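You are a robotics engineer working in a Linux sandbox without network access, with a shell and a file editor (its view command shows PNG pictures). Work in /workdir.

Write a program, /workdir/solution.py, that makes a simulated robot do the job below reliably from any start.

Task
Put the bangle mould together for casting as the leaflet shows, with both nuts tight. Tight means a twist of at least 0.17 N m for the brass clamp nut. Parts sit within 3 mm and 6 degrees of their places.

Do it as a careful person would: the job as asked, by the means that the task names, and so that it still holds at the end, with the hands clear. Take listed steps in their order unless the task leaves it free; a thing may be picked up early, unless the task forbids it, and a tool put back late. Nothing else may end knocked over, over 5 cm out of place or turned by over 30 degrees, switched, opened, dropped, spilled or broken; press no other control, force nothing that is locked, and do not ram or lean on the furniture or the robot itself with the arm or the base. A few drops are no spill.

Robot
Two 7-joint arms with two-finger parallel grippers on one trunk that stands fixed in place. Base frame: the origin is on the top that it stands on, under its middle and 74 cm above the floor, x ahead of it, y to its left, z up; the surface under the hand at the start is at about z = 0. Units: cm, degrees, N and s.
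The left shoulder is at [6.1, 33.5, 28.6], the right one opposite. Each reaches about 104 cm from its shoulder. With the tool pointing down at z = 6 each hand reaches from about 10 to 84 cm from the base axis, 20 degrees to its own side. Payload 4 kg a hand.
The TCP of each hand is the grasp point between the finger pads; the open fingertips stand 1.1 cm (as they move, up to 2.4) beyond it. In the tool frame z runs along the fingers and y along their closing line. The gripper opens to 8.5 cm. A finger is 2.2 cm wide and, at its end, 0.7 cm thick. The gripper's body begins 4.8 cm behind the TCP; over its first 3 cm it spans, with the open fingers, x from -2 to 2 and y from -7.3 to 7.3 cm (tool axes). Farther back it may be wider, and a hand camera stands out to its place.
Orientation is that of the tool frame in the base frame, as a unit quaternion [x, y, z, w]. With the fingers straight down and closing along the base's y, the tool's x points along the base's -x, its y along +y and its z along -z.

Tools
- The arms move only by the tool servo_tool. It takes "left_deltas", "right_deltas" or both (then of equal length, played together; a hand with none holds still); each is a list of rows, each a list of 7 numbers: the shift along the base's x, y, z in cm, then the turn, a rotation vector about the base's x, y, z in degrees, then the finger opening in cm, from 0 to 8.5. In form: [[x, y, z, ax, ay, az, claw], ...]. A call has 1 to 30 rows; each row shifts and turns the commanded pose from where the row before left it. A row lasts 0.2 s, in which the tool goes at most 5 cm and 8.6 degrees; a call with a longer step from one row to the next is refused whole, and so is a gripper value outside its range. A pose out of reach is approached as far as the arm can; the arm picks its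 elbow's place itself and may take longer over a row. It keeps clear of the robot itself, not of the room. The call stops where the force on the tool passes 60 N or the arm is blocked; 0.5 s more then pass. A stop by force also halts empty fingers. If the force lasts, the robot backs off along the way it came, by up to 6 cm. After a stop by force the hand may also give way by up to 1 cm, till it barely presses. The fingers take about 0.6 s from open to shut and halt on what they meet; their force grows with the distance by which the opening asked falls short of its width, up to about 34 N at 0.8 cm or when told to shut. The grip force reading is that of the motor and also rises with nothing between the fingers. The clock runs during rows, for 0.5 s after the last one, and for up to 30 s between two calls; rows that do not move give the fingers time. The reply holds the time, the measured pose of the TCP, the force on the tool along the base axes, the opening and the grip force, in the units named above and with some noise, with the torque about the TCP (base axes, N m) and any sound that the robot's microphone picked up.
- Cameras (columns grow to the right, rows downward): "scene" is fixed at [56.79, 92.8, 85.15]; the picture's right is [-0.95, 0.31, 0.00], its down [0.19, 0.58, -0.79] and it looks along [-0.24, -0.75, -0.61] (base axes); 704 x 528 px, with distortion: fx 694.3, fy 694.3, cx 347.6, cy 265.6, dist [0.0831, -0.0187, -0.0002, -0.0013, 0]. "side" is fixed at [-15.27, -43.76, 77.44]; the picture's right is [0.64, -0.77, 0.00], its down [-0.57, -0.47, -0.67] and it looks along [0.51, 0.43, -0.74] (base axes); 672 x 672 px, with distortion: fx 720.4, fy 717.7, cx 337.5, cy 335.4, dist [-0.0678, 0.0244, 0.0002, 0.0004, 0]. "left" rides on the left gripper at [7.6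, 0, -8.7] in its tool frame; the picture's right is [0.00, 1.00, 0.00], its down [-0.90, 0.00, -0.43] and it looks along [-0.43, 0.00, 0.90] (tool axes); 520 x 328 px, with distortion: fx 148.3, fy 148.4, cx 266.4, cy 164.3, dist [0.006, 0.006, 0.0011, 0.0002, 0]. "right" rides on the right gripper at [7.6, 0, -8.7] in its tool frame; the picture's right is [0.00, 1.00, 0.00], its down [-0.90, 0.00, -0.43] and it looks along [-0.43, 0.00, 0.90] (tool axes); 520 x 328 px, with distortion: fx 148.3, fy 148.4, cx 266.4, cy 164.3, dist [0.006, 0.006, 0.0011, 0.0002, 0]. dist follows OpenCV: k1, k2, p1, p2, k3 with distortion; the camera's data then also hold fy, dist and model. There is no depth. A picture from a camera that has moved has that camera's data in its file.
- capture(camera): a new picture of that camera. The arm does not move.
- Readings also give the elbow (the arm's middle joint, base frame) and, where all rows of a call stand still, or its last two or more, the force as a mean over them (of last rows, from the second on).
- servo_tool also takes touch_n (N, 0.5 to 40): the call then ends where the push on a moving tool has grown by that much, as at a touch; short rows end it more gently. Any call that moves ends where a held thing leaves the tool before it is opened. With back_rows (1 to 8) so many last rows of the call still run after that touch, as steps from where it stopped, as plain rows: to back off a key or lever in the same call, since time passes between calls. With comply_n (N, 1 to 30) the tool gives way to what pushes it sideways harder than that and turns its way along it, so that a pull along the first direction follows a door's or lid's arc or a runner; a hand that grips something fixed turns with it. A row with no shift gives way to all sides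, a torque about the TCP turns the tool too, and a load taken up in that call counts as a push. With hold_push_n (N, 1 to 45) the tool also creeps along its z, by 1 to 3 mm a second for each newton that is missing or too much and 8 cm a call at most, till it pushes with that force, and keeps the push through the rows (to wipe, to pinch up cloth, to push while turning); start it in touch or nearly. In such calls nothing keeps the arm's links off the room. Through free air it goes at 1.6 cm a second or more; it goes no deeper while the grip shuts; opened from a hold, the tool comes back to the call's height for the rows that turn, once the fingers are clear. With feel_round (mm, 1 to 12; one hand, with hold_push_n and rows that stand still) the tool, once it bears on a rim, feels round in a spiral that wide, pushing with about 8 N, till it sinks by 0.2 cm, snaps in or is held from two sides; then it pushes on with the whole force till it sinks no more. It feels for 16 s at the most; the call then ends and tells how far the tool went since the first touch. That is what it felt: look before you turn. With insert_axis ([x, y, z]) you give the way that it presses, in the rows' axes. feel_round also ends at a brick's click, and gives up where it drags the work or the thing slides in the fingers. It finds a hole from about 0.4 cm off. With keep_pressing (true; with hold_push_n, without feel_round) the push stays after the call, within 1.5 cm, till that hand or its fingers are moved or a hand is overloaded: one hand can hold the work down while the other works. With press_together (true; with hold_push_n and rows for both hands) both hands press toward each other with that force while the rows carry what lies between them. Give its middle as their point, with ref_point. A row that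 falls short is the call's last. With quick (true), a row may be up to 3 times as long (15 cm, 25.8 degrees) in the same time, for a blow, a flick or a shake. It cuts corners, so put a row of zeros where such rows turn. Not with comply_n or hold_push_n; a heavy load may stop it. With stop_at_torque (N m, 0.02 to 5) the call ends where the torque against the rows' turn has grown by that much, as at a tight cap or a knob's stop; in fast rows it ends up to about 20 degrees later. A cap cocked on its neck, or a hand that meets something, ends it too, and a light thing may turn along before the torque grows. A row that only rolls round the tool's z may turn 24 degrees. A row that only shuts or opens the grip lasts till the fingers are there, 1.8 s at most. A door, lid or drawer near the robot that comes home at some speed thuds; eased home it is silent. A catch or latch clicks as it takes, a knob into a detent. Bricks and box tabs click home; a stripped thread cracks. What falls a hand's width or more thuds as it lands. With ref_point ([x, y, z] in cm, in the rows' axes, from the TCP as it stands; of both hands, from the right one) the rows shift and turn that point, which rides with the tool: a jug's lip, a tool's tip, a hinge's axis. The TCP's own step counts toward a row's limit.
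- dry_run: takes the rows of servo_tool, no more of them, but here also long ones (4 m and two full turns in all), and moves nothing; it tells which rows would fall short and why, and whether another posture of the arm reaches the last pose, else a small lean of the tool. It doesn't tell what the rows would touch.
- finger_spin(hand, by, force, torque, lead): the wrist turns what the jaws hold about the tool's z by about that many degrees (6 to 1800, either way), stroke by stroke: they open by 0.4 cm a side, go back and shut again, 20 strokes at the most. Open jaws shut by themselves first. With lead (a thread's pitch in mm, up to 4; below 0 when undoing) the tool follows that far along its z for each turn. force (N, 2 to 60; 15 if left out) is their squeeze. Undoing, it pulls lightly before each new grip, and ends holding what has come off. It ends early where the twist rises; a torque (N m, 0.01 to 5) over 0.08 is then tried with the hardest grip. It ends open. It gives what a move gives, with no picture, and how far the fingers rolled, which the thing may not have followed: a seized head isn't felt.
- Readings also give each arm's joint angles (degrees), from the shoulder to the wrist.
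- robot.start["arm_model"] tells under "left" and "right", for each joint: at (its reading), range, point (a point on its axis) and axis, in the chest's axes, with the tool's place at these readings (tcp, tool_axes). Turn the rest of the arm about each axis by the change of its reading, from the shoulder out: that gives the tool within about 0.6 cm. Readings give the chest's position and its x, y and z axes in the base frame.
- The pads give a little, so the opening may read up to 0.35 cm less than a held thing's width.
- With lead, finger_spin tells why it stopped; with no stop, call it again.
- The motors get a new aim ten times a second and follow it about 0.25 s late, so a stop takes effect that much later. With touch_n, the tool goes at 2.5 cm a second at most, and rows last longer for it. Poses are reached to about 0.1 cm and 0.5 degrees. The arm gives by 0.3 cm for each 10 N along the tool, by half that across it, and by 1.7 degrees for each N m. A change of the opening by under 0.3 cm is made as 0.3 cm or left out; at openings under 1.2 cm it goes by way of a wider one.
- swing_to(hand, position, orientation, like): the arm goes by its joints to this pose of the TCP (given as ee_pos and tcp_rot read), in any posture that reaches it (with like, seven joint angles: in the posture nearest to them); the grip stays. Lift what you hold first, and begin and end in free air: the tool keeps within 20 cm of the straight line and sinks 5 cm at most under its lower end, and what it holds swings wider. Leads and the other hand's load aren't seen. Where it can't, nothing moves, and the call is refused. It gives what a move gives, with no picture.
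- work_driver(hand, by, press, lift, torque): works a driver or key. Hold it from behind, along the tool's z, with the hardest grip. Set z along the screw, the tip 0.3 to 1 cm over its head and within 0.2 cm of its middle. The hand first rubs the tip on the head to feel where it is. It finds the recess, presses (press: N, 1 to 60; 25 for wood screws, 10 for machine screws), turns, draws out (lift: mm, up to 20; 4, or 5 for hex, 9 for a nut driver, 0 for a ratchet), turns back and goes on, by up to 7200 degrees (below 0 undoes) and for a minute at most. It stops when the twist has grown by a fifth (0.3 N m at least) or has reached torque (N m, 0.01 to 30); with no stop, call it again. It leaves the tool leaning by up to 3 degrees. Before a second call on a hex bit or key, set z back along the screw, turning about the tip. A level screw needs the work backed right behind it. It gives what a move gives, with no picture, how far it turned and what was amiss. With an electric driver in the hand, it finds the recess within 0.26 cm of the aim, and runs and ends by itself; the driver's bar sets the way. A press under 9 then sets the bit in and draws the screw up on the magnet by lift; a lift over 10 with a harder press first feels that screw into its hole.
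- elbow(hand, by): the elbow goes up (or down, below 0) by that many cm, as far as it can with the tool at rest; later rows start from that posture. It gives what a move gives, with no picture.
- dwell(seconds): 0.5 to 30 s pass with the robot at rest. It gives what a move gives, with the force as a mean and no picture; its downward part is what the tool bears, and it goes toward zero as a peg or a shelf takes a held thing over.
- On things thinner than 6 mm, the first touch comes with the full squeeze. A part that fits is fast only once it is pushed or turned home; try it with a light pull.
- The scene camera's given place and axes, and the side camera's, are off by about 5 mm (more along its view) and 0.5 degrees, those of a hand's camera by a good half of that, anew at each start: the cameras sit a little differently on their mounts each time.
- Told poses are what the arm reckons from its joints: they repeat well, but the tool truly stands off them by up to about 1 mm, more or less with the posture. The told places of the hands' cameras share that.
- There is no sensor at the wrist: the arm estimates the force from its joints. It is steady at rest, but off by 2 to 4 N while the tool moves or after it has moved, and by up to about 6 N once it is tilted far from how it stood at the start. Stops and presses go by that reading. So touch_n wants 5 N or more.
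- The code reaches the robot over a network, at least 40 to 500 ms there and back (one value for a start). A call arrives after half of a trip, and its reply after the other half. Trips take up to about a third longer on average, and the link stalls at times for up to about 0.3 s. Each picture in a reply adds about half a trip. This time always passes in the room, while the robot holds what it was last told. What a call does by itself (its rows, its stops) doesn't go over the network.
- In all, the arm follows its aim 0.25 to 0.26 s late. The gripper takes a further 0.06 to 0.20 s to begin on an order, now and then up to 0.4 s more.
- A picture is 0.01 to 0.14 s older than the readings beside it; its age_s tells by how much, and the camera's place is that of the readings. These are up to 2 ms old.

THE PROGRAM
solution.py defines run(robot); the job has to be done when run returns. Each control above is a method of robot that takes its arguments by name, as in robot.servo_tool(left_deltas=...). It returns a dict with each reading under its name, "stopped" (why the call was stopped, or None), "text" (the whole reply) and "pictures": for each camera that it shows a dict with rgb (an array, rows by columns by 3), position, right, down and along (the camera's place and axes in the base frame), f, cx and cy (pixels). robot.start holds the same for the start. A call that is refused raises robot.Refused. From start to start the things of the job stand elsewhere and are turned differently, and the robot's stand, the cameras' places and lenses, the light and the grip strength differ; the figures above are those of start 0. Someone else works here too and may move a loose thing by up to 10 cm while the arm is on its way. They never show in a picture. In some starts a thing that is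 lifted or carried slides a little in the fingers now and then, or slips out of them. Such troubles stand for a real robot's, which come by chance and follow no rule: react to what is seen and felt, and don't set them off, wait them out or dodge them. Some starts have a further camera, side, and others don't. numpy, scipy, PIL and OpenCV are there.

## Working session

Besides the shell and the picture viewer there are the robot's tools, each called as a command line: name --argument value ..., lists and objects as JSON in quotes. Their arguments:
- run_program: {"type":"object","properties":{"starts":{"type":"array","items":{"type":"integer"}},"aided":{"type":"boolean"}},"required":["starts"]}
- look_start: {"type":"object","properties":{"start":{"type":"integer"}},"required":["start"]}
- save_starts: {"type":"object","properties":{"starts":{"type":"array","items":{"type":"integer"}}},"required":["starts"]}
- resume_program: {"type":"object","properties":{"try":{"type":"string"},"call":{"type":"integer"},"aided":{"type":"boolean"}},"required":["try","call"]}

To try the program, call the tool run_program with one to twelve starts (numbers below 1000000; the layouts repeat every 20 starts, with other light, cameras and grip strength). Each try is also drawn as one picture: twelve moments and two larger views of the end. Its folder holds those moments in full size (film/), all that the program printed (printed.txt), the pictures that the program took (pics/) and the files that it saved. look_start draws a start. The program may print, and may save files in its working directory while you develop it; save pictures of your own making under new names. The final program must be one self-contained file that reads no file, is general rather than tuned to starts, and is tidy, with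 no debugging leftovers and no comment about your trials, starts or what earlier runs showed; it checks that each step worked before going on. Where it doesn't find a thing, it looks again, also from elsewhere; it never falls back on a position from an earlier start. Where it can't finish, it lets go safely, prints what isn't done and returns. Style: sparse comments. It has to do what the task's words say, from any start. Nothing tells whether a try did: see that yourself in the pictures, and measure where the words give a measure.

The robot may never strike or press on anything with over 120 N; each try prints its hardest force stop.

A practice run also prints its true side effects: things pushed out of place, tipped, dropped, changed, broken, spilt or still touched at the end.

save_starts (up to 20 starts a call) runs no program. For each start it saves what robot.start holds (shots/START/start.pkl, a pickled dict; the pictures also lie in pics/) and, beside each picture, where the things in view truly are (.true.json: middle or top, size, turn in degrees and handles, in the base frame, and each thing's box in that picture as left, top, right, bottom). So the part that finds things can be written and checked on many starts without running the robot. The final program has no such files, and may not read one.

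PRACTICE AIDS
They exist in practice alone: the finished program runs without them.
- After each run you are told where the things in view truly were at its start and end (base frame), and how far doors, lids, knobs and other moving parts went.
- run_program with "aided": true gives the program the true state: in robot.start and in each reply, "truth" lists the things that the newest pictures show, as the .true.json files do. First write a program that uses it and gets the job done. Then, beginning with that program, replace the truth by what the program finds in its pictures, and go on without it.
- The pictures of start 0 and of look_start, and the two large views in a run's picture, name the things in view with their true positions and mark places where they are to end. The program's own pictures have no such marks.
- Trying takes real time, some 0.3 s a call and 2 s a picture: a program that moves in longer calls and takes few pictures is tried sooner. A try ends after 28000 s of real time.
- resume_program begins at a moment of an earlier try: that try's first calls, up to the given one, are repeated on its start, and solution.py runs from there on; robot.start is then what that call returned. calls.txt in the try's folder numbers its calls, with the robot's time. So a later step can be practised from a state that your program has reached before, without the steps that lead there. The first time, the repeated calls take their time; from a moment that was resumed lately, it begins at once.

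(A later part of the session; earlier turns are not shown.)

run_program --starts '[180,181,182,183,184,185,186,187,188,189]'

```text
start 180: the program ran to its end; ended at 1121 s after 427 calls; force stops 0; side effects: none; picture: runs/050_start180/film.png
truly, at the start (base frame, cm): mould base plate middle [34.7, 2.3, 2.5], turned -111.0 degrees; mould core middle [22.7, 24.3, 3.2], turned 8.0 degrees; pink half shell middle [33.5, 30.0, 1.5], turned 176.0 degrees; pink half shell middle [32.8, 19.4, 1.5], turned 79.0 degrees; blue mould plate middle [34.8, -20.0, 1.6], turned -90.0 degrees; orange pouring cone middle [23.3, -13.5, 3.1], turned -90.0 degrees; green vent tube middle [24.5, -29.0, 2.5], turned 173.0 degrees; brass clamp nut middle [30.2, -32.5, 1.3], turned 23.0 degrees; brass clamp nut middle [29.1, -11.1, 1.8], turned 4.0 degrees; leaflet middle [55.8, 6.5, 13.3], turned -94.0 degrees; black felt tray middle [30.8, -20.0, 0.9], turned -90.0 degrees; grey felt tray middle [29.9, 25.3, 0.6], turned -101.0 degrees
truly, at the end (base frame, cm): mould base plate middle [34.7, 2.3, 2.5], turned -112.0 degrees; mould core middle [34.7, 2.4, 3.9], turned -7.0 degrees; pink half shell middle [33.6, -0.4, 2.2], turned -112.0 degrees; pink half shell middle [35.8, 5.1, 2.2], turned 68.0 degrees; blue mould plate middle [34.8, 2.4, 4.3], turned -112.0 degrees; orange pouring cone middle [38.0, 1.1, 5.3], turned -158.0 degrees; green vent tube middle [31.6, 3.7, 5.2], turned 37.0 degrees; brass clamp nut middle [32.9, -2.2, 5.3], turned 78.0 degrees; brass clamp nut middle [36.5, 6.9, 5.3], turned -14.0 degrees; grey felt tray middle [29.9, 25.3, 0.6], turned -101.0 degrees; black felt tray middle [30.8, -20.0, 0.9], turned -90.0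 degrees; leaflet middle [55.8, 6.5, 13.3], turned -94.0 degrees
The mould is put together and both nuts are tight.

start 181: the program ran to its end; ended at 1255 s after 447 calls; force stops 0; side effects: none; picture: runs/050_start181/film.png
truly, at the start (base frame, cm): mould base plate middle [26.1, -2.9, 2.5], turned 17.0 degrees; mould core middle [22.8, 22.0, 3.2], turned -100.0 degrees; pink half shell middle [33.9, 24.2, 1.5], turned 66.0 degrees; pink half shell middle [31.9, 15.2, 1.5], turned 80.0 degrees; blue mould plate middle [34.8, -25.0, 1.6], turned -90.0 degrees; orange pouring cone middle [25.8, -18.1, 2.6], turned 38.0 degrees; green vent tube middle [31.5, -33.5, 2.5], turned -170.0 degrees; brass clamp nut middle [23.3, -28.2, 1.8], turned -90.0 degrees; brass clamp nut middle [25.1, -37.7, 1.3], turned 28.0 degrees; leaflet middle [56.2, -8.8, 13.3], turned -86.0 degrees; black felt tray middle [30.8, -25.0, 0.9], turned -90.0 degrees
truly, at the end (base frame, cm): mould base plate middle [26.1, -2.9, 2.5], turned 17.0 degrees; mould core middle [26.1, -2.9, 3.9], turned 174.0 degrees; pink half shell middle [29.0, -2.1, 2.2], turned 17.0 degrees; pink half shell middle [23.3, -3.7, 2.2], turned -163.0 degrees; blue mould plate middle [26.1, -3.0, 4.3], turned 17.0 degrees; orange pouring cone middle [25.1, 0.4, 5.3], turned 47.0 degrees; green vent tube middle [27.1, -6.2, 5.2], turned -128.0 degrees; brass clamp nut middle [21.4, -4.3, 5.3], turned -121.0 degrees; brass clamp nut middle [30.8, -1.5, 5.3], turned 47.0 degrees; black felt tray middle [30.8, -25.0, 0.9], turned -90.0 degrees; grey felt tray middle [28.9, 21.0, 0.6], turned -100.0 degrees; leaflet middle [56.2, -8.8, 13.3], turned -86.0 degrees
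The mould is put together and both nuts are tight.

start 182: the program ran to its end; ended at 1033 s after 380 calls; force stops 0; side effects: none; picture: runs/050_start182/film.png
truly, at the start (base frame, cm): mould base plate middle [28.4, 8.7, 2.5], turned 73.0 degrees; mould core middle [18.6, 27.4, 3.2], turned 94.0 degrees; pink half shell middle [30.9, 35.6, 1.5], turned -179.0 degrees; pink half shell middle [29.5, 25.8, 1.5], turned 92.0 degrees; blue mould plate middle [29.8, -15.0, 1.6], turned -90.0 degrees; orange pouring cone middle [27.6, -23.7, 2.6], turned -178.0 degrees; green vent tube middle [23.6, -29.7, 2.0], turned -131.0 degrees; brass clamp nut middle [17.5, -24.1, 1.8], turned 125.0 degrees; brass clamp nut middle [22.4, -16.6, 1.8], turned 93.0 degrees; leaflet middle [52.3, 7.1, 13.3], turned -90.0 degrees; black felt tray middle [25.8, -15.0, 0.9], turned -90.0 degrees; grey felt tray middle [25.3, 30.8, 0.6], turned -88.0 degrees
truly, at the end (base frame, cm): mould base plate middle [28.4, 8.7, 2.5], turned 73.0 degrees; mould core middle [28.4, 8.7, 3.9], turned 79.0 degrees; pink half shell middle [29.2, 11.5, 2.2], turned 72.0 degrees; pink half shell middle [27.6, 5.8, 2.2], turned -109.0 degrees; blue mould plate middle [28.4, 8.7, 4.3], turned -107.0 degrees; orange pouring cone middle [31.7, 7.7, 5.3], turned 137.0 degrees; green vent tube middle [25.1, 9.8, 5.2], turned -121.0 degrees; brass clamp nut middle [29.9, 13.3, 5.3], turned 109.0 degrees; brass clamp nut middle [27.0, 4.0, 5.3], turned 107.0 degrees; grey felt tray middle [25.3, 30.8, 0.6], turned -88.0 degrees; black felt tray middle [25.8, -15.0, 0.9], turned -90.0 degrees; leaflet middle [52.3, 7.1, 13.3], turned -90.0 degrees
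The mould is put together and both nuts are tight.

start 183: the program ran to its end; ended at 1216 s after 412 calls; force stops 0; side effects: none; picture: runs/050_start183/film.png
truly, at the start (base frame, cm): mould base plate middle [36.5, -2.2, 2.5], turned 134.0 degrees; mould core middle [28.2, 19.7, 3.2], turned -85.0 degrees; pink half shell middle [38.6, 25.0, 1.5], turned 101.0 degrees; pink half shell middle [38.8, 15.4, 1.5], turned 95.0 degrees; blue mould plate middle [39.8, -25.0, 1.6], turned -90.0 degrees; orange pouring cone middle [31.7, -17.2, 2.6], turned 81.0 degrees; green vent tube middle [32.4, -22.0, 1.1], turned -89.0 degrees; brass clamp nut middle [32.6, -38.0, 1.3], turned -70.0 degrees; brass clamp nut middle [27.8, -31.1, 1.8], turned -89.0 degrees; leaflet middle [61.6, -3.9, 13.3], turned -86.0 degrees; black felt tray middle [35.8, -25.0, 0.9], turned -90.0 degrees; grey felt tray middle [34.4, 20.2, 0.6], turned -85.0 degrees
truly, at the end (base frame, cm): mould base plate middle [36.5, -2.2, 2.5], turned 134.0 degrees; mould core middle [36.5, -2.2, 3.9], turned -57.0 degrees; pink half shell middle [34.4, -0.1, 2.2], turned 134.0 degrees; pink half shell middle [38.6, -4.4, 2.2], turned -47.0 degrees; blue mould plate middle [36.5, -2.2, 4.3], turned -46.0 degrees; orange pouring cone middle [39.0, 0.2, 5.3], turned 66.0 degrees; green vent tube middle [34.1, -4.6, 5.2], turned 37.0 degrees; brass clamp nut middle [39.9, -5.7, 5.3], turned -174.0 degrees; brass clamp nut middle [33.1, 1.3, 5.3], turned 23.0 degrees; black felt tray middle [35.8, -25.0, 0.9], turned -90.0 degrees; grey felt tray middle [34.4, 20.2, 0.6], turned -85.0 degrees
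The mould is put together and both nuts are tight.

start 184: the program ran to its end; ended at 1038 s after 386 calls; force stops 0; side effects: none; picture: runs/050_start184/film.png
truly, at the start (base frame, cm): mould base plate middle [31.7, 2.6, 2.5], turned -13.0 degrees; mould core middle [24.0, 18.4, 3.2], turned -37.0 degrees; pink half shell middle [34.6, 30.9, 1.5], turned -87.0 degrees; pink half shell middle [35.1, 20.6, 1.5], turned 93.0 degrees; blue mould plate middle [35.6, -17.8, 1.6], turned -85.0 degrees; orange pouring cone middle [24.9, -22.5, 1.6], turned 17.0 degrees; green vent tube middle [21.5, -34.0, 2.0], turned -166.0 degrees; brass clamp nut middle [34.6, -33.2, 1.3], turned -25.0 degrees; brass clamp nut middle [29.6, -32.3, 1.3], turned -16.0 degrees; leaflet middle [56.3, 6.6, 13.3], turned -90.0 degrees; grey felt tray middle [30.8, 25.6, 0.6], turned -87.0 degrees; black felt tray middle [31.6, -18.1, 0.9], turned -85.0 degrees
truly, at the end (base frame, cm): mould base plate middle [31.7, 2.6, 2.5], turned -13.0 degrees; mould core middle [31.7, 2.6, 3.9], turned -37.0 degrees; pink half shell middle [28.8, 3.3, 2.2], turned 167.0 degrees; pink half shell middle [34.6, 1.9, 2.2], turned -13.0 degrees; blue mould plate middle [31.7, 2.6, 4.3], turned 167.0 degrees; orange pouring cone middle [30.9, -0.7, 5.3], turned -25.0 degrees; green vent tube middle [32.6, 6.0, 5.2], turned -90.0 degrees; brass clamp nut middle [26.9, 3.7, 5.3], turned -95.0 degrees; brass clamp nut middle [36.4, 1.5, 5.3], turned -57.0 degrees; grey felt tray middle [30.8, 25.6, 0.6], turned -87.0 degrees; black felt tray middle [31.6, -18.1, 0.9], turned -85.0 degrees; leaflet middle [56.3, 6.6, 13.3], turned -90.0 degrees
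The mould is put together and both nuts are tight.

start 185: the program ran to its end; ended at 1086 s after 388 calls; force stops 0; side effects: none; picture: runs/050_start185/film.png
truly, at the start (base frame, cm): mould base plate middle [24.9, 7.3, 2.5], turned -123.0 degrees; mould core middle [18.5, 28.3, 3.2], turned 2.0 degrees; pink half shell middle [28.9, 35.6, 1.5], turned -84.0 degrees; pink half shell middle [30.0, 25.3, 1.5], turned 96.0 degrees; blue mould plate middle [29.8, -15.0, 1.6], turned -90.0 degrees; orange pouring cone middle [25.3, -29.7, 2.1], turned 40.0 degrees; green vent tube middle [28.5, -6.6, 2.5], turned 84.0 degrees; brass clamp nut middle [16.3, -5.8, 1.8], turned 48.0 degrees; brass clamp nut middle [30.9, -28.5, 1.3], turned 40.0 degrees; leaflet middle [51.6, 15.0, 13.3], turned -90.0 degrees; grey felt tray middle [25.4, 30.0, 0.6], turned -84.0 degrees; black felt tray middle [25.8, -15.0, 0.9], turned -90.0 degrees
truly, at the end (base frame, cm): mould base plate middle [24.9, 7.4, 2.5], turned -122.0 degrees; mould core middle [24.9, 7.4, 3.9], turned -43.0 degrees; pink half shell middle [23.2, 4.9, 2.2], turned -123.0 degrees; pink half shell middle [26.5, 9.8, 2.2], turned 57.0 degrees; blue mould plate middle [24.9, 7.4, 4.3], turned 57.0 degrees; orange pouring cone middle [22.0, 9.3, 5.3], turned 26.0 degrees; green vent tube middle [27.7, 5.5, 5.2], turned -7.0 degrees; brass clamp nut middle [27.5, 11.5, 5.3], turned 107.0 degrees; brass clamp nut middle [22.3, 3.2, 5.3], turned 38.0 degrees; grey felt tray middle [25.4, 30.0, 0.6], turned -84.0 degrees; black felt tray middle [25.8, -15.0, 0.9], turned -90.0 degrees; leaflet middle [51.6, 15.0, 13.3], turned -90.0 degrees
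The mould is put together and both nuts are tight.

start 186: the program ran to its end; ended at 1100 s after 431 calls; force stops 0; side effects: none; picture: runs/050_start186/film.png
truly, at the start (base frame, cm): mould base plate middle [32.6, 5.4, 2.5], turned 5.0 degrees; mould core middle [28.0, 28.5, 3.2], turned -89.0 degrees; pink half shell middle [38.1, 33.8, 1.5], turned -89.0 degrees; pink half shell middle [38.3, 23.4, 1.5], turned 91.0 degrees; blue mould plate middle [38.3, -12.6, 1.6], turned -107.0 degrees; orange pouring cone middle [29.0, -8.8, 3.1], turned -88.0 degrees; green vent tube middle [29.6, -29.5, 2.0], turned -103.0 degrees; brass clamp nut middle [41.4, -24.4, 1.8], turned 24.0 degrees; brass clamp nut middle [34.0, -23.2, 1.8], turned 148.0 degrees; leaflet middle [61.8, 10.3, 13.3], turned -88.0 degrees; black felt tray middle [36.7, -15.0, 0.9], turned -88.0 degrees; grey felt tray middle [34.2, 28.6, 0.6], turned -89.0 degrees
truly, at the end (base frame, cm): mould base plate middle [32.7, 5.4, 2.5], turned 5.0 degrees; mould core middle [32.7, 5.3, 3.9], turned -119.0 degrees; pink half shell middle [29.8, 5.2, 2.2], turned -175.0 degrees; pink half shell middle [35.6, 5.7, 2.2], turned 5.0 degrees; blue mould plate middle [32.7, 5.3, 4.3], turned 5.0 degrees; orange pouring cone middle [32.4, 8.7, 5.3], turned -82.0 degrees; green vent tube middle [32.9, 1.9, 5.2], turned -54.0 degrees; brass clamp nut middle [37.5, 5.8, 5.3], turned 171.0 degrees; brass clamp nut middle [27.8, 4.9, 5.3], turned 109.0 degrees; grey felt tray middle [34.2, 28.6, 0.6], turned -89.0 degrees; black felt tray middle [36.7, -15.0, 0.9], turned -88.0 degrees; leaflet middle [61.8, 10.3, 13.3], turned -88.0 degrees
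The mould is put together and both nuts are tight.

start 187: the program ran to its end; ended at 841 s after 260 calls; force stops 0; side effects: none; picture: runs/050_start187/film.png
truly, at the start (base frame, cm): mould base plate middle [37.2, -1.5, 2.5], turned 103.0 degrees; mould core middle [29.6, 21.0, 3.2], turned -90.0 degrees; pink half shell middle [39.8, 26.2, 1.5], turned -90.0 degrees; pink half shell middle [39.8, 15.8, 1.5], turned 90.0 degrees; blue mould plate middle [39.8, -25.0, 1.6], turned -90.0 degrees; orange pouring cone middle [28.3, -18.5, 3.1], turned -90.0 degrees; green vent tube middle [31.3, -22.4, 2.5], turned -78.0 degrees; brass clamp nut middle [31.9, -27.0, 1.8], turned 155.0 degrees; brass clamp nut middle [38.4, -34.0, 1.8], turned 63.0 degrees; leaflet middle [61.9, -4.8, 13.3], turned -88.0 degrees; grey felt tray middle [35.8, 21.0, 0.6], turned -90.0 degrees; black felt tray middle [35.8, -25.0, 0.9], turned -90.0 degrees
truly, at the end (base frame, cm): mould base plate middle [37.2, -1.5, 2.5], turned 103.0 degrees; mould core middle [37.1, 10.7, 2.3], turned 129.0 degrees; pink half shell middle [39.8, 26.2, 1.5], turned -90.0 degrees; pink half shell middle [39.8, 15.8, 1.5], turned 90.0 degrees; blue mould plate middle [39.8, -25.0, 1.6], turned -90.0 degrees; orange pouring cone middle [28.3, -18.5, 3.1], turned -90.0 degrees; green vent tube middle [31.3, -22.4, 2.5], turned -78.0 degrees; brass clamp nut middle [31.9, -27.0, 1.8], turned 155.0 degrees; brass clamp nut middle [38.4, -34.0, 1.8], turned 63.0 degrees; black felt tray middle [35.8, -25.0, 0.9], turned -90.0 degrees; grey felt tray middle [35.8, 21.0, 0.6], turned -90.0 degrees
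Stopped, as the fingers missed the core. Not done: fit a core, fit a half shell, fit a half shell, fit a plate, fit a nut, fit a nut, tighten a nut, tighten a nut, fit a vent tube, fit a pouring cone, look the mould over.

start 188: the program ran to its end; ended at 1005 s after 383 calls; force stops 0; side effects: none; picture: runs/050_start188/film.png
truly, at the start (base frame, cm): mould base plate middle [33.9, -6.6, 2.5], turned 154.0 degrees; mould core middle [29.6, 16.0, 3.2], turned -90.0 degrees; pink half shell middle [39.8, 21.2, 1.5], turned -90.0 degrees; pink half shell middle [39.8, 10.8, 1.5], turned 90.0 degrees; blue mould plate middle [40.9, -29.3, 1.6], turned -93.0 degrees; orange pouring cone middle [32.8, -22.9, 2.6], turned -66.0 degrees; green vent tube middle [36.9, -38.4, 2.5], turned 65.0 degrees; brass clamp nut middle [27.3, -32.2, 1.8], turned 163.0 degrees; brass clamp nut middle [32.4, -42.8, 1.3], turned -123.0 degrees; leaflet middle [61.6, -7.9, 13.3], turned -88.0 degrees; black felt tray middle [36.9, -29.0, 0.9], turned -93.0 degrees; grey felt tray middle [35.8, 16.0, 0.6], turned -90.0 degrees
truly, at the end (base frame, cm): mould base plate middle [33.8, -6.7, 2.5], turned 154.0 degrees; mould core middle [33.8, -6.7, 3.9], turned -105.0 degrees; pink half shell middle [31.1, -5.5, 2.2], turned 154.0 degrees; pink half shell middle [36.5, -8.0, 2.2], turned -26.0 degrees; blue mould plate middle [33.8, -6.7, 4.3], turned -26.0 degrees; orange pouring cone middle [35.3, -3.6, 5.3], turned 9.0 degrees; green vent tube middle [32.3, -9.8, 5.2], turned 140.0 degrees; brass clamp nut middle [38.2, -8.8, 5.3], turned 108.0 degrees; brass clamp nut middle [29.4, -4.6, 5.3], turned -115.0 degrees; black felt tray middle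 [36.9, -29.0, 0.9], turned -93.0 degrees; grey felt tray middle [35.8, 16.0, 0.6], turned -90.0 degrees
The mould is put together and both nuts are tight.

start 189: the program ran to its end; ended at 1176 s after 421 calls; force stops 0; side effects: none; picture: runs/050_start189/film.png
truly, at the start (base frame, cm): mould base plate middle [27.0, 14.7, 2.5], turned 172.0 degrees; mould core middle [18.6, 34.9, 3.2], turned -94.0 degrees; pink half shell middle [29.1, 39.4, 1.5], turned -94.0 degrees; pink half shell middle [28.4, 29.0, 1.5], turned 86.0 degrees; blue mould plate middle [29.0, -7.8, 1.6], turned -88.0 degrees; orange pouring cone middle [19.7, -4.1, 2.6], turned 79.0 degrees; green vent tube middle [28.5, -23.1, 2.0], turned 49.0 degrees; brass clamp nut middle [18.6, -24.1, 1.3], turned 34.0 degrees; brass clamp nut middle [18.9, -17.0, 1.8], turned -121.0 degrees; leaflet middle [49.6, 16.8, 13.3], turned -93.0 degrees; black felt tray middle [25.0, -7.9, 0.9], turned -88.0 degrees; grey felt tray middle [24.8, 34.5, 0.6], turned -94.0 degrees
truly, at the end (base frame, cm): mould base plate middle [27.0, 14.7, 2.5], turned 173.0 degrees; mould core middle [27.1, 14.7, 3.9], turned -149.0 degrees; pink half shell middle [24.2, 15.1, 2.2], turned 173.0 degrees; pink half shell middle [30.0, 14.4, 2.2], turned -7.0 degrees; blue mould plate middle [27.0, 14.6, 4.3], turned -7.0 degrees; orange pouring cone middle [27.4, 18.1, 5.3], turned -116.0 degrees; green vent tube middle [26.6, 11.2, 5.2], turned 83.0 degrees; brass clamp nut middle [22.2, 15.3, 5.3], turned -16.0 degrees; brass clamp nut middle [31.9, 14.1, 5.3], turned -3.0 degrees; grey felt tray middle [24.8, 34.5, 0.6], turned -94.0 degrees; leaflet middle [49.6, 16.8, 13.3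], turned -93.0 degrees; black felt tray middle [25.0, -7.9, 0.9], turned -88.0 degrees
The mould is put together and both nuts are tight.
```

View /workdir/runs/050_start187/film.png

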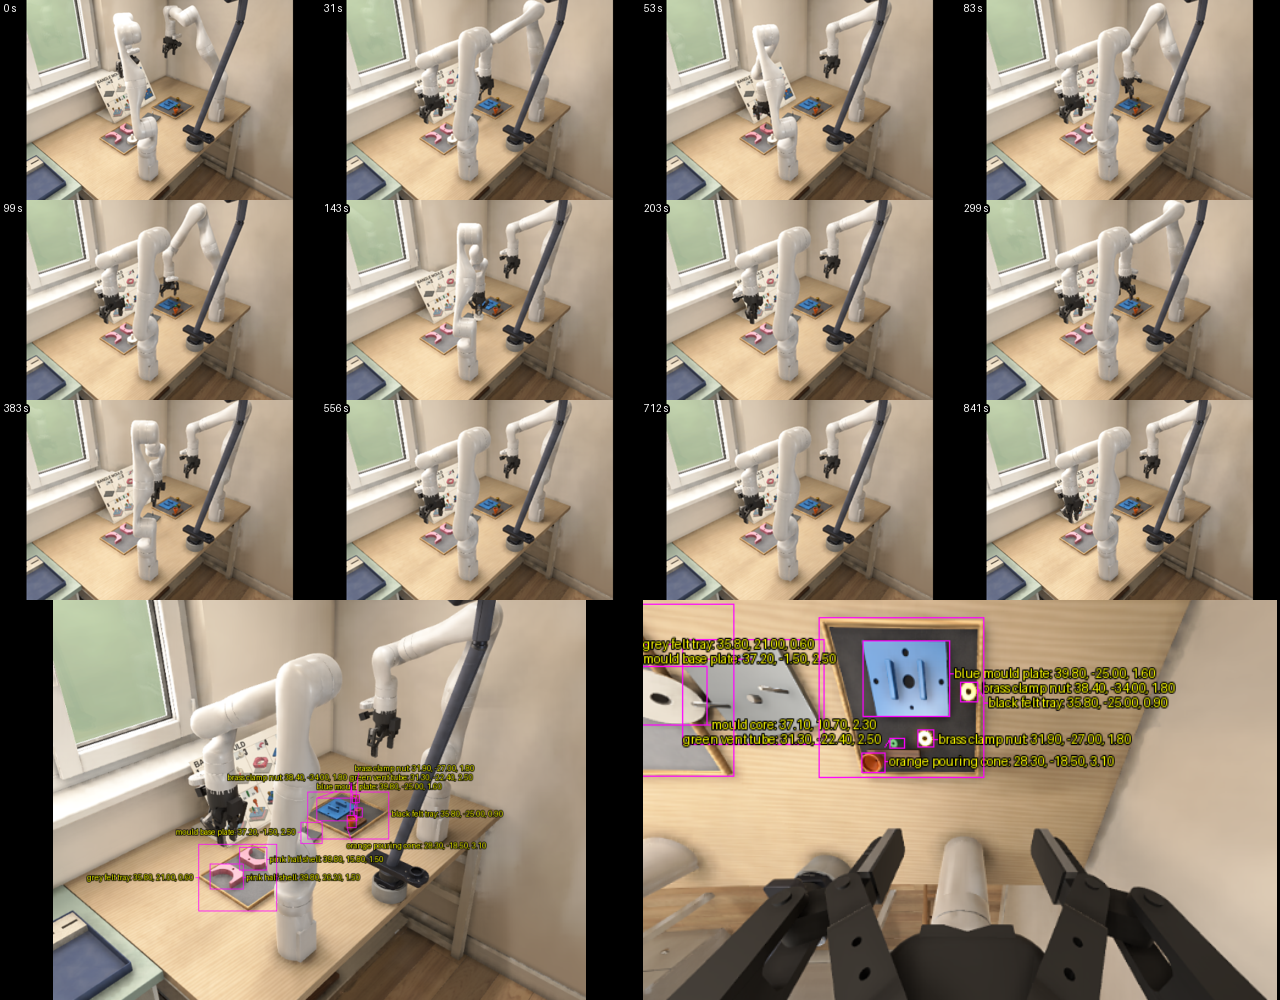

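```bash
cd /workdir; awk '{printf "%s:%s:%s ", $1,$2,substr($4,1,3)}' runs/050_start187/calls.txt | cut -c1-2600; echo; ls runs/050_start187/pics | grep png | tr '\n' ' '
```

```text
1:1.1:ser 2:2.1:ser 3:10.2:swi 4:18.6:swi 5:22.4:swi 6:22.5:cap 7:24.5:swi 8:24.6:cap 9:27.4:swi 10:27.5:cap 11:31.4:swi 12:31.5:cap 13:33.5:swi 14:33.6:cap 15:36.5:swi 16:36.6:cap 17:47.4:swi 18:47.5:cap 19:53.1:swi 20:53.3:cap 21:58.7:swi 22:58.9:cap 23:64.3:swi 24:64.4:cap 25:75.1:swi 26:82.7:swi 27:82.9:cap 28:88.3:swi 29:88.4:cap 30:93.8:swi 31:93.9:cap 32:99.4:swi 33:99.5:cap 34:120.1:swi 35:123.4:swi 36:123.5:cap 37:125.3:ser 38:125.4:cap 39:127.1:ser 40:127.2:cap 41:130.0:ser 42:131.0:ser 43:133.6:ser 44:135.4:ser 45:137.1:ser 46:137.2:cap 47:138.8:ser 48:138.9:cap 49:140.5:ser 50:142.7:swi 51:142.8:cap 52:144.6:ser 53:146.4:ser 54:147.8:ser 55:149.4:ser 56:154.8:swi 57:154.9:cap 58:156.9:swi 59:157.1:cap 60:160.1:swi 61:160.2:cap 62:165.5:swi 63:165.6:cap 64:167.8:swi 65:167.9:cap 66:170.7:swi 67:170.8:cap 68:203.2:swi 69:206.6:swi 70:206.7:cap 71:208.7:swi 72:208.8:cap 73:211.7:swi 74:211.8:cap 75:216.6:swi 76:219.9:swi 77:220.0:cap 78:222.0:swi 79:222.2:cap 80:225.0:swi 81:225.1:cap 82:256.4:swi 83:259.7:swi 84:259.8:cap 85:261.7:ser 86:261.8:cap 87:263.5:ser 88:263.7:cap 89:280.2:swi 90:280.3:cap 91:282.3:swi 92:282.4:cap 93:285.3:swi 94:285.5:cap 95:290.9:swi 96:299.2:swi 97:299.4:cap 98:301.4:swi 99:301.5:cap 100:304.3:swi 101:304.4:cap 102:336.4:swi 103:340.1:swi 104:340.2:cap 105:342.3:swi 106:342.4:cap 107:345.3:swi 108:345.4:cap 109:349.2:swi 110:349.4:cap 111:351.4:swi 112:351.5:cap 113:354.3:swi 114:354.4:cap 115:382.5:swi 116:382.6:cap 117:384.7:swi 118:384.8:cap 119:387.6:swi 120:387.8:cap 121:393.1:swi 122:393.3:cap 123:395.3:swi 124:395.4:cap 125:398.2:swi 126:398.4:cap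 127:431.8:swi 128:431.9:cap 129:433.9:swi 130:434.0:cap 131:436.8:swi 132:437.0:cap 133:441.7:swi 134:445.0:swi 135:445.1:cap 136:447.2:swi 137:447.3:cap 138:450.1:swi 139:450.2:cap 140:474.2:swi 141:477.5:swi 142:477.6:cap 143:479.6:ser 144:479.7:cap 145:481.4:ser 146:481.5:cap 147:496.3:swi 148:496.4:cap 149:498.4:swi 150:498.5:cap 151:501.6:swi 152:501.7:cap 153:507.1:swi 154:515.4:swi 155:515.5:cap 156:517.5:swi 157:517.7:cap 158:520.5:swi 159:520.6:cap 160:556.0:swi 161:559.8:swi 162:559.9:cap 163:561.9:swi 164:562.0:cap 165:564.9:swi 166:565.0:cap 167:568.9:swi 168:569.0:cap 169:571.0:swi 170:571.1:cap 171:574.0:swi 172:574.1:cap 173:605.2:swi 174:605.3:cap 175:607.3:swi 176:607.5:cap 177:610.3:swi 178:610.4:cap 179:612.9:swi 180:618.2:swi 181:618.3:cap 182:620.5:swi 183:620.6:cap 184:623.4:swi 185:623.6:cap 186:655.3:swi 187:658.6:swi 188:658.8:cap 189:660.8:swi 190:660.9:cap 191:663.7:swi 192:663.8:cap 193:668.6:swi 194:671.9:swi 195:672.0:cap 196:674.1:swi

000_left.png 000_right.png 000_scene.png 000_side.png 008_left.png 011_left.png 013_left.png 016_right.png 018_right.png 021_right.png 024_left.png 027_left.png 030_left.png 033_left.png 038_right.png 041_right.png 044_right.png 047_right.png 051_left.png 053_left.png 056_left.png 063_left.png 065_left.png 069_left.png 076_left.png 078_left.png 080_left.png 083_right.png 085_right.png 087_right.png 091_left.png 093_left.png 095_left.png 099_right.png 101_right.png 103_right.png 107_left.png 109_left.png 111_left.png 114_left.png 116_left.png 118_left.png 122_right.png 124_right.png 126_right.png 130_left.png 132_left.png 134_left.png 136_right.png 138_right.png 141_right.png 144_left.png 146_left.png 148_left.png 150_right.png 152_right.png 154_right.png 157_left.png 159_left.png 161_left.png 164_right.png 166_right.png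 168_right.png 172_left.png 174_left.png 176_left.png 178_left.png 180_left.png 183_left.png 186_right.png 188_right.png 190_right.png 194_left.png 196_left.png 198_left.png 200_right.png 202_right.png 204_right.png 207_left.png 209_left.png 211_left.png 214_right.png 216_right.png 218_right.png 222_left.png 224_left.png 226_left.png 229_right.png 231_right.png 233_right.png 237_left.png 239_left.png 241_left.png 243_left.png 245_left.png 247_left.png 258_left.png 260_left.png 262_left.png 271_left.png 273_left.png 276_left.png 285_left.png 287_left.png 289_left.png 
```

```bash
cd /workdir; python - <<'E'
import cv2,numpy as np
d='runs/050_start187/pics/'
n=['065','069','076','078','107','109','130','258','287']
im=[cv2.imread(d+f'{k}_left.png') for k in n]
for i,k in zip(im,n): cv2.putText(i,k,(5,20),0,0.7,(0,0,255),2)
cv2.imwrite('w/a.png',np.vstack([np.hstack(im[i:i+3]) for i in (0,3,6)]))
E
cat runs/050_start187/pics/076_left.json | head -c 600; echo; cat w/off.py; cat w/replay.py
```

```text
{"position": [32.71, 7.63, 30.71], "right": [0.4958, -0.8685, -0.004], "down": [-0.782, -0.4485, 0.4326], "along": [-0.3776, -0.2114, -0.9016], "f": 148.3, "cx": 266.4, "cy": 164.3, "fy": 148.4, "dist": [0.006, 0.006, 0.0011, 0.0002, 0], "model": "radial", "age_s": 0.045}
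import sys,glob,pickle,json,types,os,time
for _f in 'a_motion b_vision c_parts d_plan e_find f_job'.split(): exec(open(f'src/{_f}.py').read())
np.set_printoptions(suppress=True,precision=3,linewidth=170)
def load(run,mounts=None):
    d=glob.glob(f'runs/{run}*')[0] if '_' not in run else 'runs/'+run
    log=pickle.load(open(d+'/log.pkl','rb'))
    rob=types.SimpleNamespace(start=log[0][2]);arms={}
    for h in('left','right'):
        a=arms[h]=Arm(rob,h,[])
        for l in open(d+('/debug.txt' if os.path.exists(d+'/debug.txt') else '/printed.txt')):
            if l.startswith('calib '+h): a.mount=np.array(l.split('[')[1].split(']')[0].split(),float);a.calibrated=True
    files=[f for f in sorted(glob.glob(d+'/pics/*.png'),key=lambda f:int(f.split('/')[-1].split('_')[0])) if '/000_' not in f];V={}
    files=files[-sum(len(o['pictures']) for _,_,o in log[1:]):]
    for i,(name,kw,o) in enumerate(log[1:],1):
        if 't' in o:
            for a in arms.values(): a.read(o)
        for cam,pic in o['pictures'].items():
            f=files.pop(0)
            if cam in arms:
                pic=dict(pic,rgb=cv2.imread(f)[...,::-1]);v=View(arms[cam],pic);v.name=f'{i}';v.call=i;v.truth=o.get('truth');v.pic=pic;V[i]=v
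    return arms,V,log
def draw(v,bodies,sc=3,crop=None,hand=False,at=None):
    im=v.rgb[...,::-1].astype(np.uint8).copy()
    if hand: im[~v.clear]=im[~v.clear]//2+np.array([90,0,0],np.uint8)
    im=cv2.resize(im,None,fx=sc,fy=sc,interpolation=cv2.INTER_CUBIC);U=[]
    for b in bodies:
        P,T=b.shape.outline((v.camera()[0]-b.p)@b.R);uv=(v.project(b.at(P))+.5)*sc-.5;U.append(uv)
        for u in uv: cv2.circle(im,tuple(np.round(u*16).astype(int).tolist()),14,(255,0,255) if len(U)%2 else (255,255,0),-1,cv2.LINE_AA,4)
    if crop:
        c=(np.vstack(U).min(0)+np.vstack(U).max(0))/2 if at is None else v.project(np.array(at,float))*sc;im=cv2.getRectSubPix(im,(crop,crop),(float(round(c[0])),float(round(c[1]))))
    cv2.putText(im,v.name,(3,14),0,.5,(0,0,255),1);return im
def rect(v,o,ex,ey,w,h,ppc=60,grid=1):
    a=np.arange(-w/2,w/2,1/ppc);b=np.arange(h/2,-h/2,-1/ppc);A,B=np.meshgrid(a,b)
    uv=v.project(np.array(o,float)+A[...,None]*np.array(ex)+B[...,None]*np.array(ey)).astype(np.float32)
    im=np.clip(cv2.remap(v.rgb,uv,None,cv2.INTER_CUBIC),0,255)[...,::-1].astype(np.uint8).copy()
    if grid:
        for i in np.arange(-20,20,grid):
            for j in np.arange(-20,20,grid):
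                cv2.drawMarker(im,(int(round((i+w/2)*ppc)),int(round((h/2-j)*ppc))),(255,255,0) if i and j else (255,0,255),cv2.MARKER_CROSS,5,1)
    cv2.putText(im,v.name,(3,14),0,.5,(0,0,255),1);return im
def sidev(v,o,axis,w,h,ppc=80,grid=.5):
    axis=np.array(axis,float);ex=unit(np.cross(o-v.camera()[0],axis));return rect(v,o,ex,axis,w,h,ppc,grid)
def tile(ims,cols,out='w/a.png'):
    H=max(i.shape[0] for i in ims);W=max(i.shape[1] for i in ims)
    ims=[cv2.copyMakeBorder(i,0,H-i.shape[0],0,W-i.shape[1],0) for i in ims]
    while len(ims)%cols: ims.append(ims[0]*0)
    cv2.imwrite(out,np.vstack([np.hstack(ims[i:i+cols]) for i in range(0,len(ims),cols)]))
def tune(make,x0,bodies,names,sc=5,crop=300):
    def cost(x):
        c=0;sh=make(x)
        for b,vs in bodies:
            for v in vs:
                P,T=sh.outline((v.camera()[0]-b.p)@b.R);t,n,f,s=v.edges(b.at(P),T@b.R.T,3,sh.channels)
                r=((v.project(b.at(P))-t)*n).sum(1);c+=np.mean(np.where(f,np.log1p((r/.6)**2),2.5)[s])
        return c
    x=np.array(x0,float)
    for it in range(4):
        for b,vs in bodies: b.shape=make(x);fit([b],vs,(4,3,2))
        for i in range(len(x)):
            d=np.array([-.1,-.05,-.02,0,.02,.05,.1])/(1+(it>=2));x[i]+=d[np.argmin([cost(x+np.eye(len(x))[i]*k) for k in d])]
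    print(dict(zip(names.split(),x.round(3).tolist())),[(b.p,round(b.match,2)) for b,_ in bodies])
    return [draw(v,[b],sc,crop) for b,vs in bodies for v in vs]
K={'mould base plate':BASE,'mould core':CORE,'pink half shell':SHELL,'blue mould plate':PLATE,'brass clamp nut':NUT,'green vent tube':VENT,'orange pouring cone':CONE}
def topart(t):
    k=K[t['name']];R=turn([0,0,t['yaw']]);c=np.array(t['centre'],float)
    if t['tilt']>20: R=turn([0,0,t['yaw']+90])@turn([0,t['tilt'],0])
    return Part(k,c-R@[2.9*(k is SHELL),0,t['size'][2]/2],R)
LAY=pickle.load(open('w/layouts.pkl','rb'))
def truth(n): return [topart(t) for t in LAY[n%20] if t['name'] in K]
def survey(n): return load(f'01{4 if n<30 else 5}_start{n}')
note=print
def crop(v,at,sc=3,w=520,h=440):
    im=cv2.getRectSubPix(cv2.resize(v.rgb[...,::-1].astype(np.uint8),None,fx=sc,fy=sc,interpolation=cv2.INTER_CUBIC),(w,h),tuple(float(x) for x in v.project(np.array(at,float))*sc));cv2.putText(im,v.name,(3,14),0,.5,(0,0,255),1);return im

WALL=[58,63,53,63,58,53,53,63,67,48,58,53,53,67,58,63,63,53,58,58]
def room(job,n):
    L=[t for t in LAY[n%20] if t['name']=='leaflet'][0];f=np.array(L['centre'])*[1,1,0]-9.65*heading(L['yaw']+90);d=21*heading(L['yaw']+180)
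    job.leaflet=np.array([f-d,f+d]);job.sides=[min(65,120-WALL[n%20]),min(65,WALL[n%20]-1)]
import sys,glob,pickle,types,os,time
class Done(BaseException): pass
class Replay:
    class Refused(Exception): pass
    def __init__(s,run,upto=10**9):
        d='runs/'+run;s.log=pickle.load(open(d+'/log.pkl','rb'));s.start=s.log[0][2];s.i=0;s.upto=upto
        import cv2
        s.start=dict(s.start,pictures={c:dict(p,rgb=cv2.imread(f'{d}/pics/000_{c}.png')[...,::-1]) for c,p in s.start['pictures'].items() if c in('left','right')})
        f=[f for f in sorted(glob.glob(d+'/pics/*.png'),key=lambda f:int(f.split('/')[-1].split('_')[0])) if '/000_' not in f]
        s.files=f[-sum(len(o['pictures']) for _,_,o in s.log[1:]):]
    def __getattr__(s,name):
        def call(**kw):
            import cv2
            s.i+=1
            if s.i>=len(s.log) or s.i>s.upto: raise Done('end')
            n,k,o=s.log[s.i]
            if n!=name: raise Done(f'mismatch {s.i} {n} {name}')
            o=dict(o);o['pictures']={c:dict(p,rgb=cv2.imread(s.files.pop(0))[...,::-1]) for c,p in o['pictures'].items()}
            return o
        return call
def replay(run,upto=10**9,own=True,quiet=True):
    g={}
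    src=open(f'runs/{run}/solution.py').read().split("_log = open('debug.txt'")[0] if own else ''.join(open(f).read() for f in sorted(glob.glob('src/*.py')))
    exec(compile(src,'sol','exec'),g);g['np'].set_printoptions(suppress=True,precision=2,linewidth=170)
    r=Replay(run,upto);g['note']=(lambda *a:None) if quiet else (lambda *a:print(r.i,*a));job=g['Job'](r)
    try: job.assemble()
    except (Done,g['Trouble']) as e: print('stopped',r.i,repr(e))
    return g,job
```

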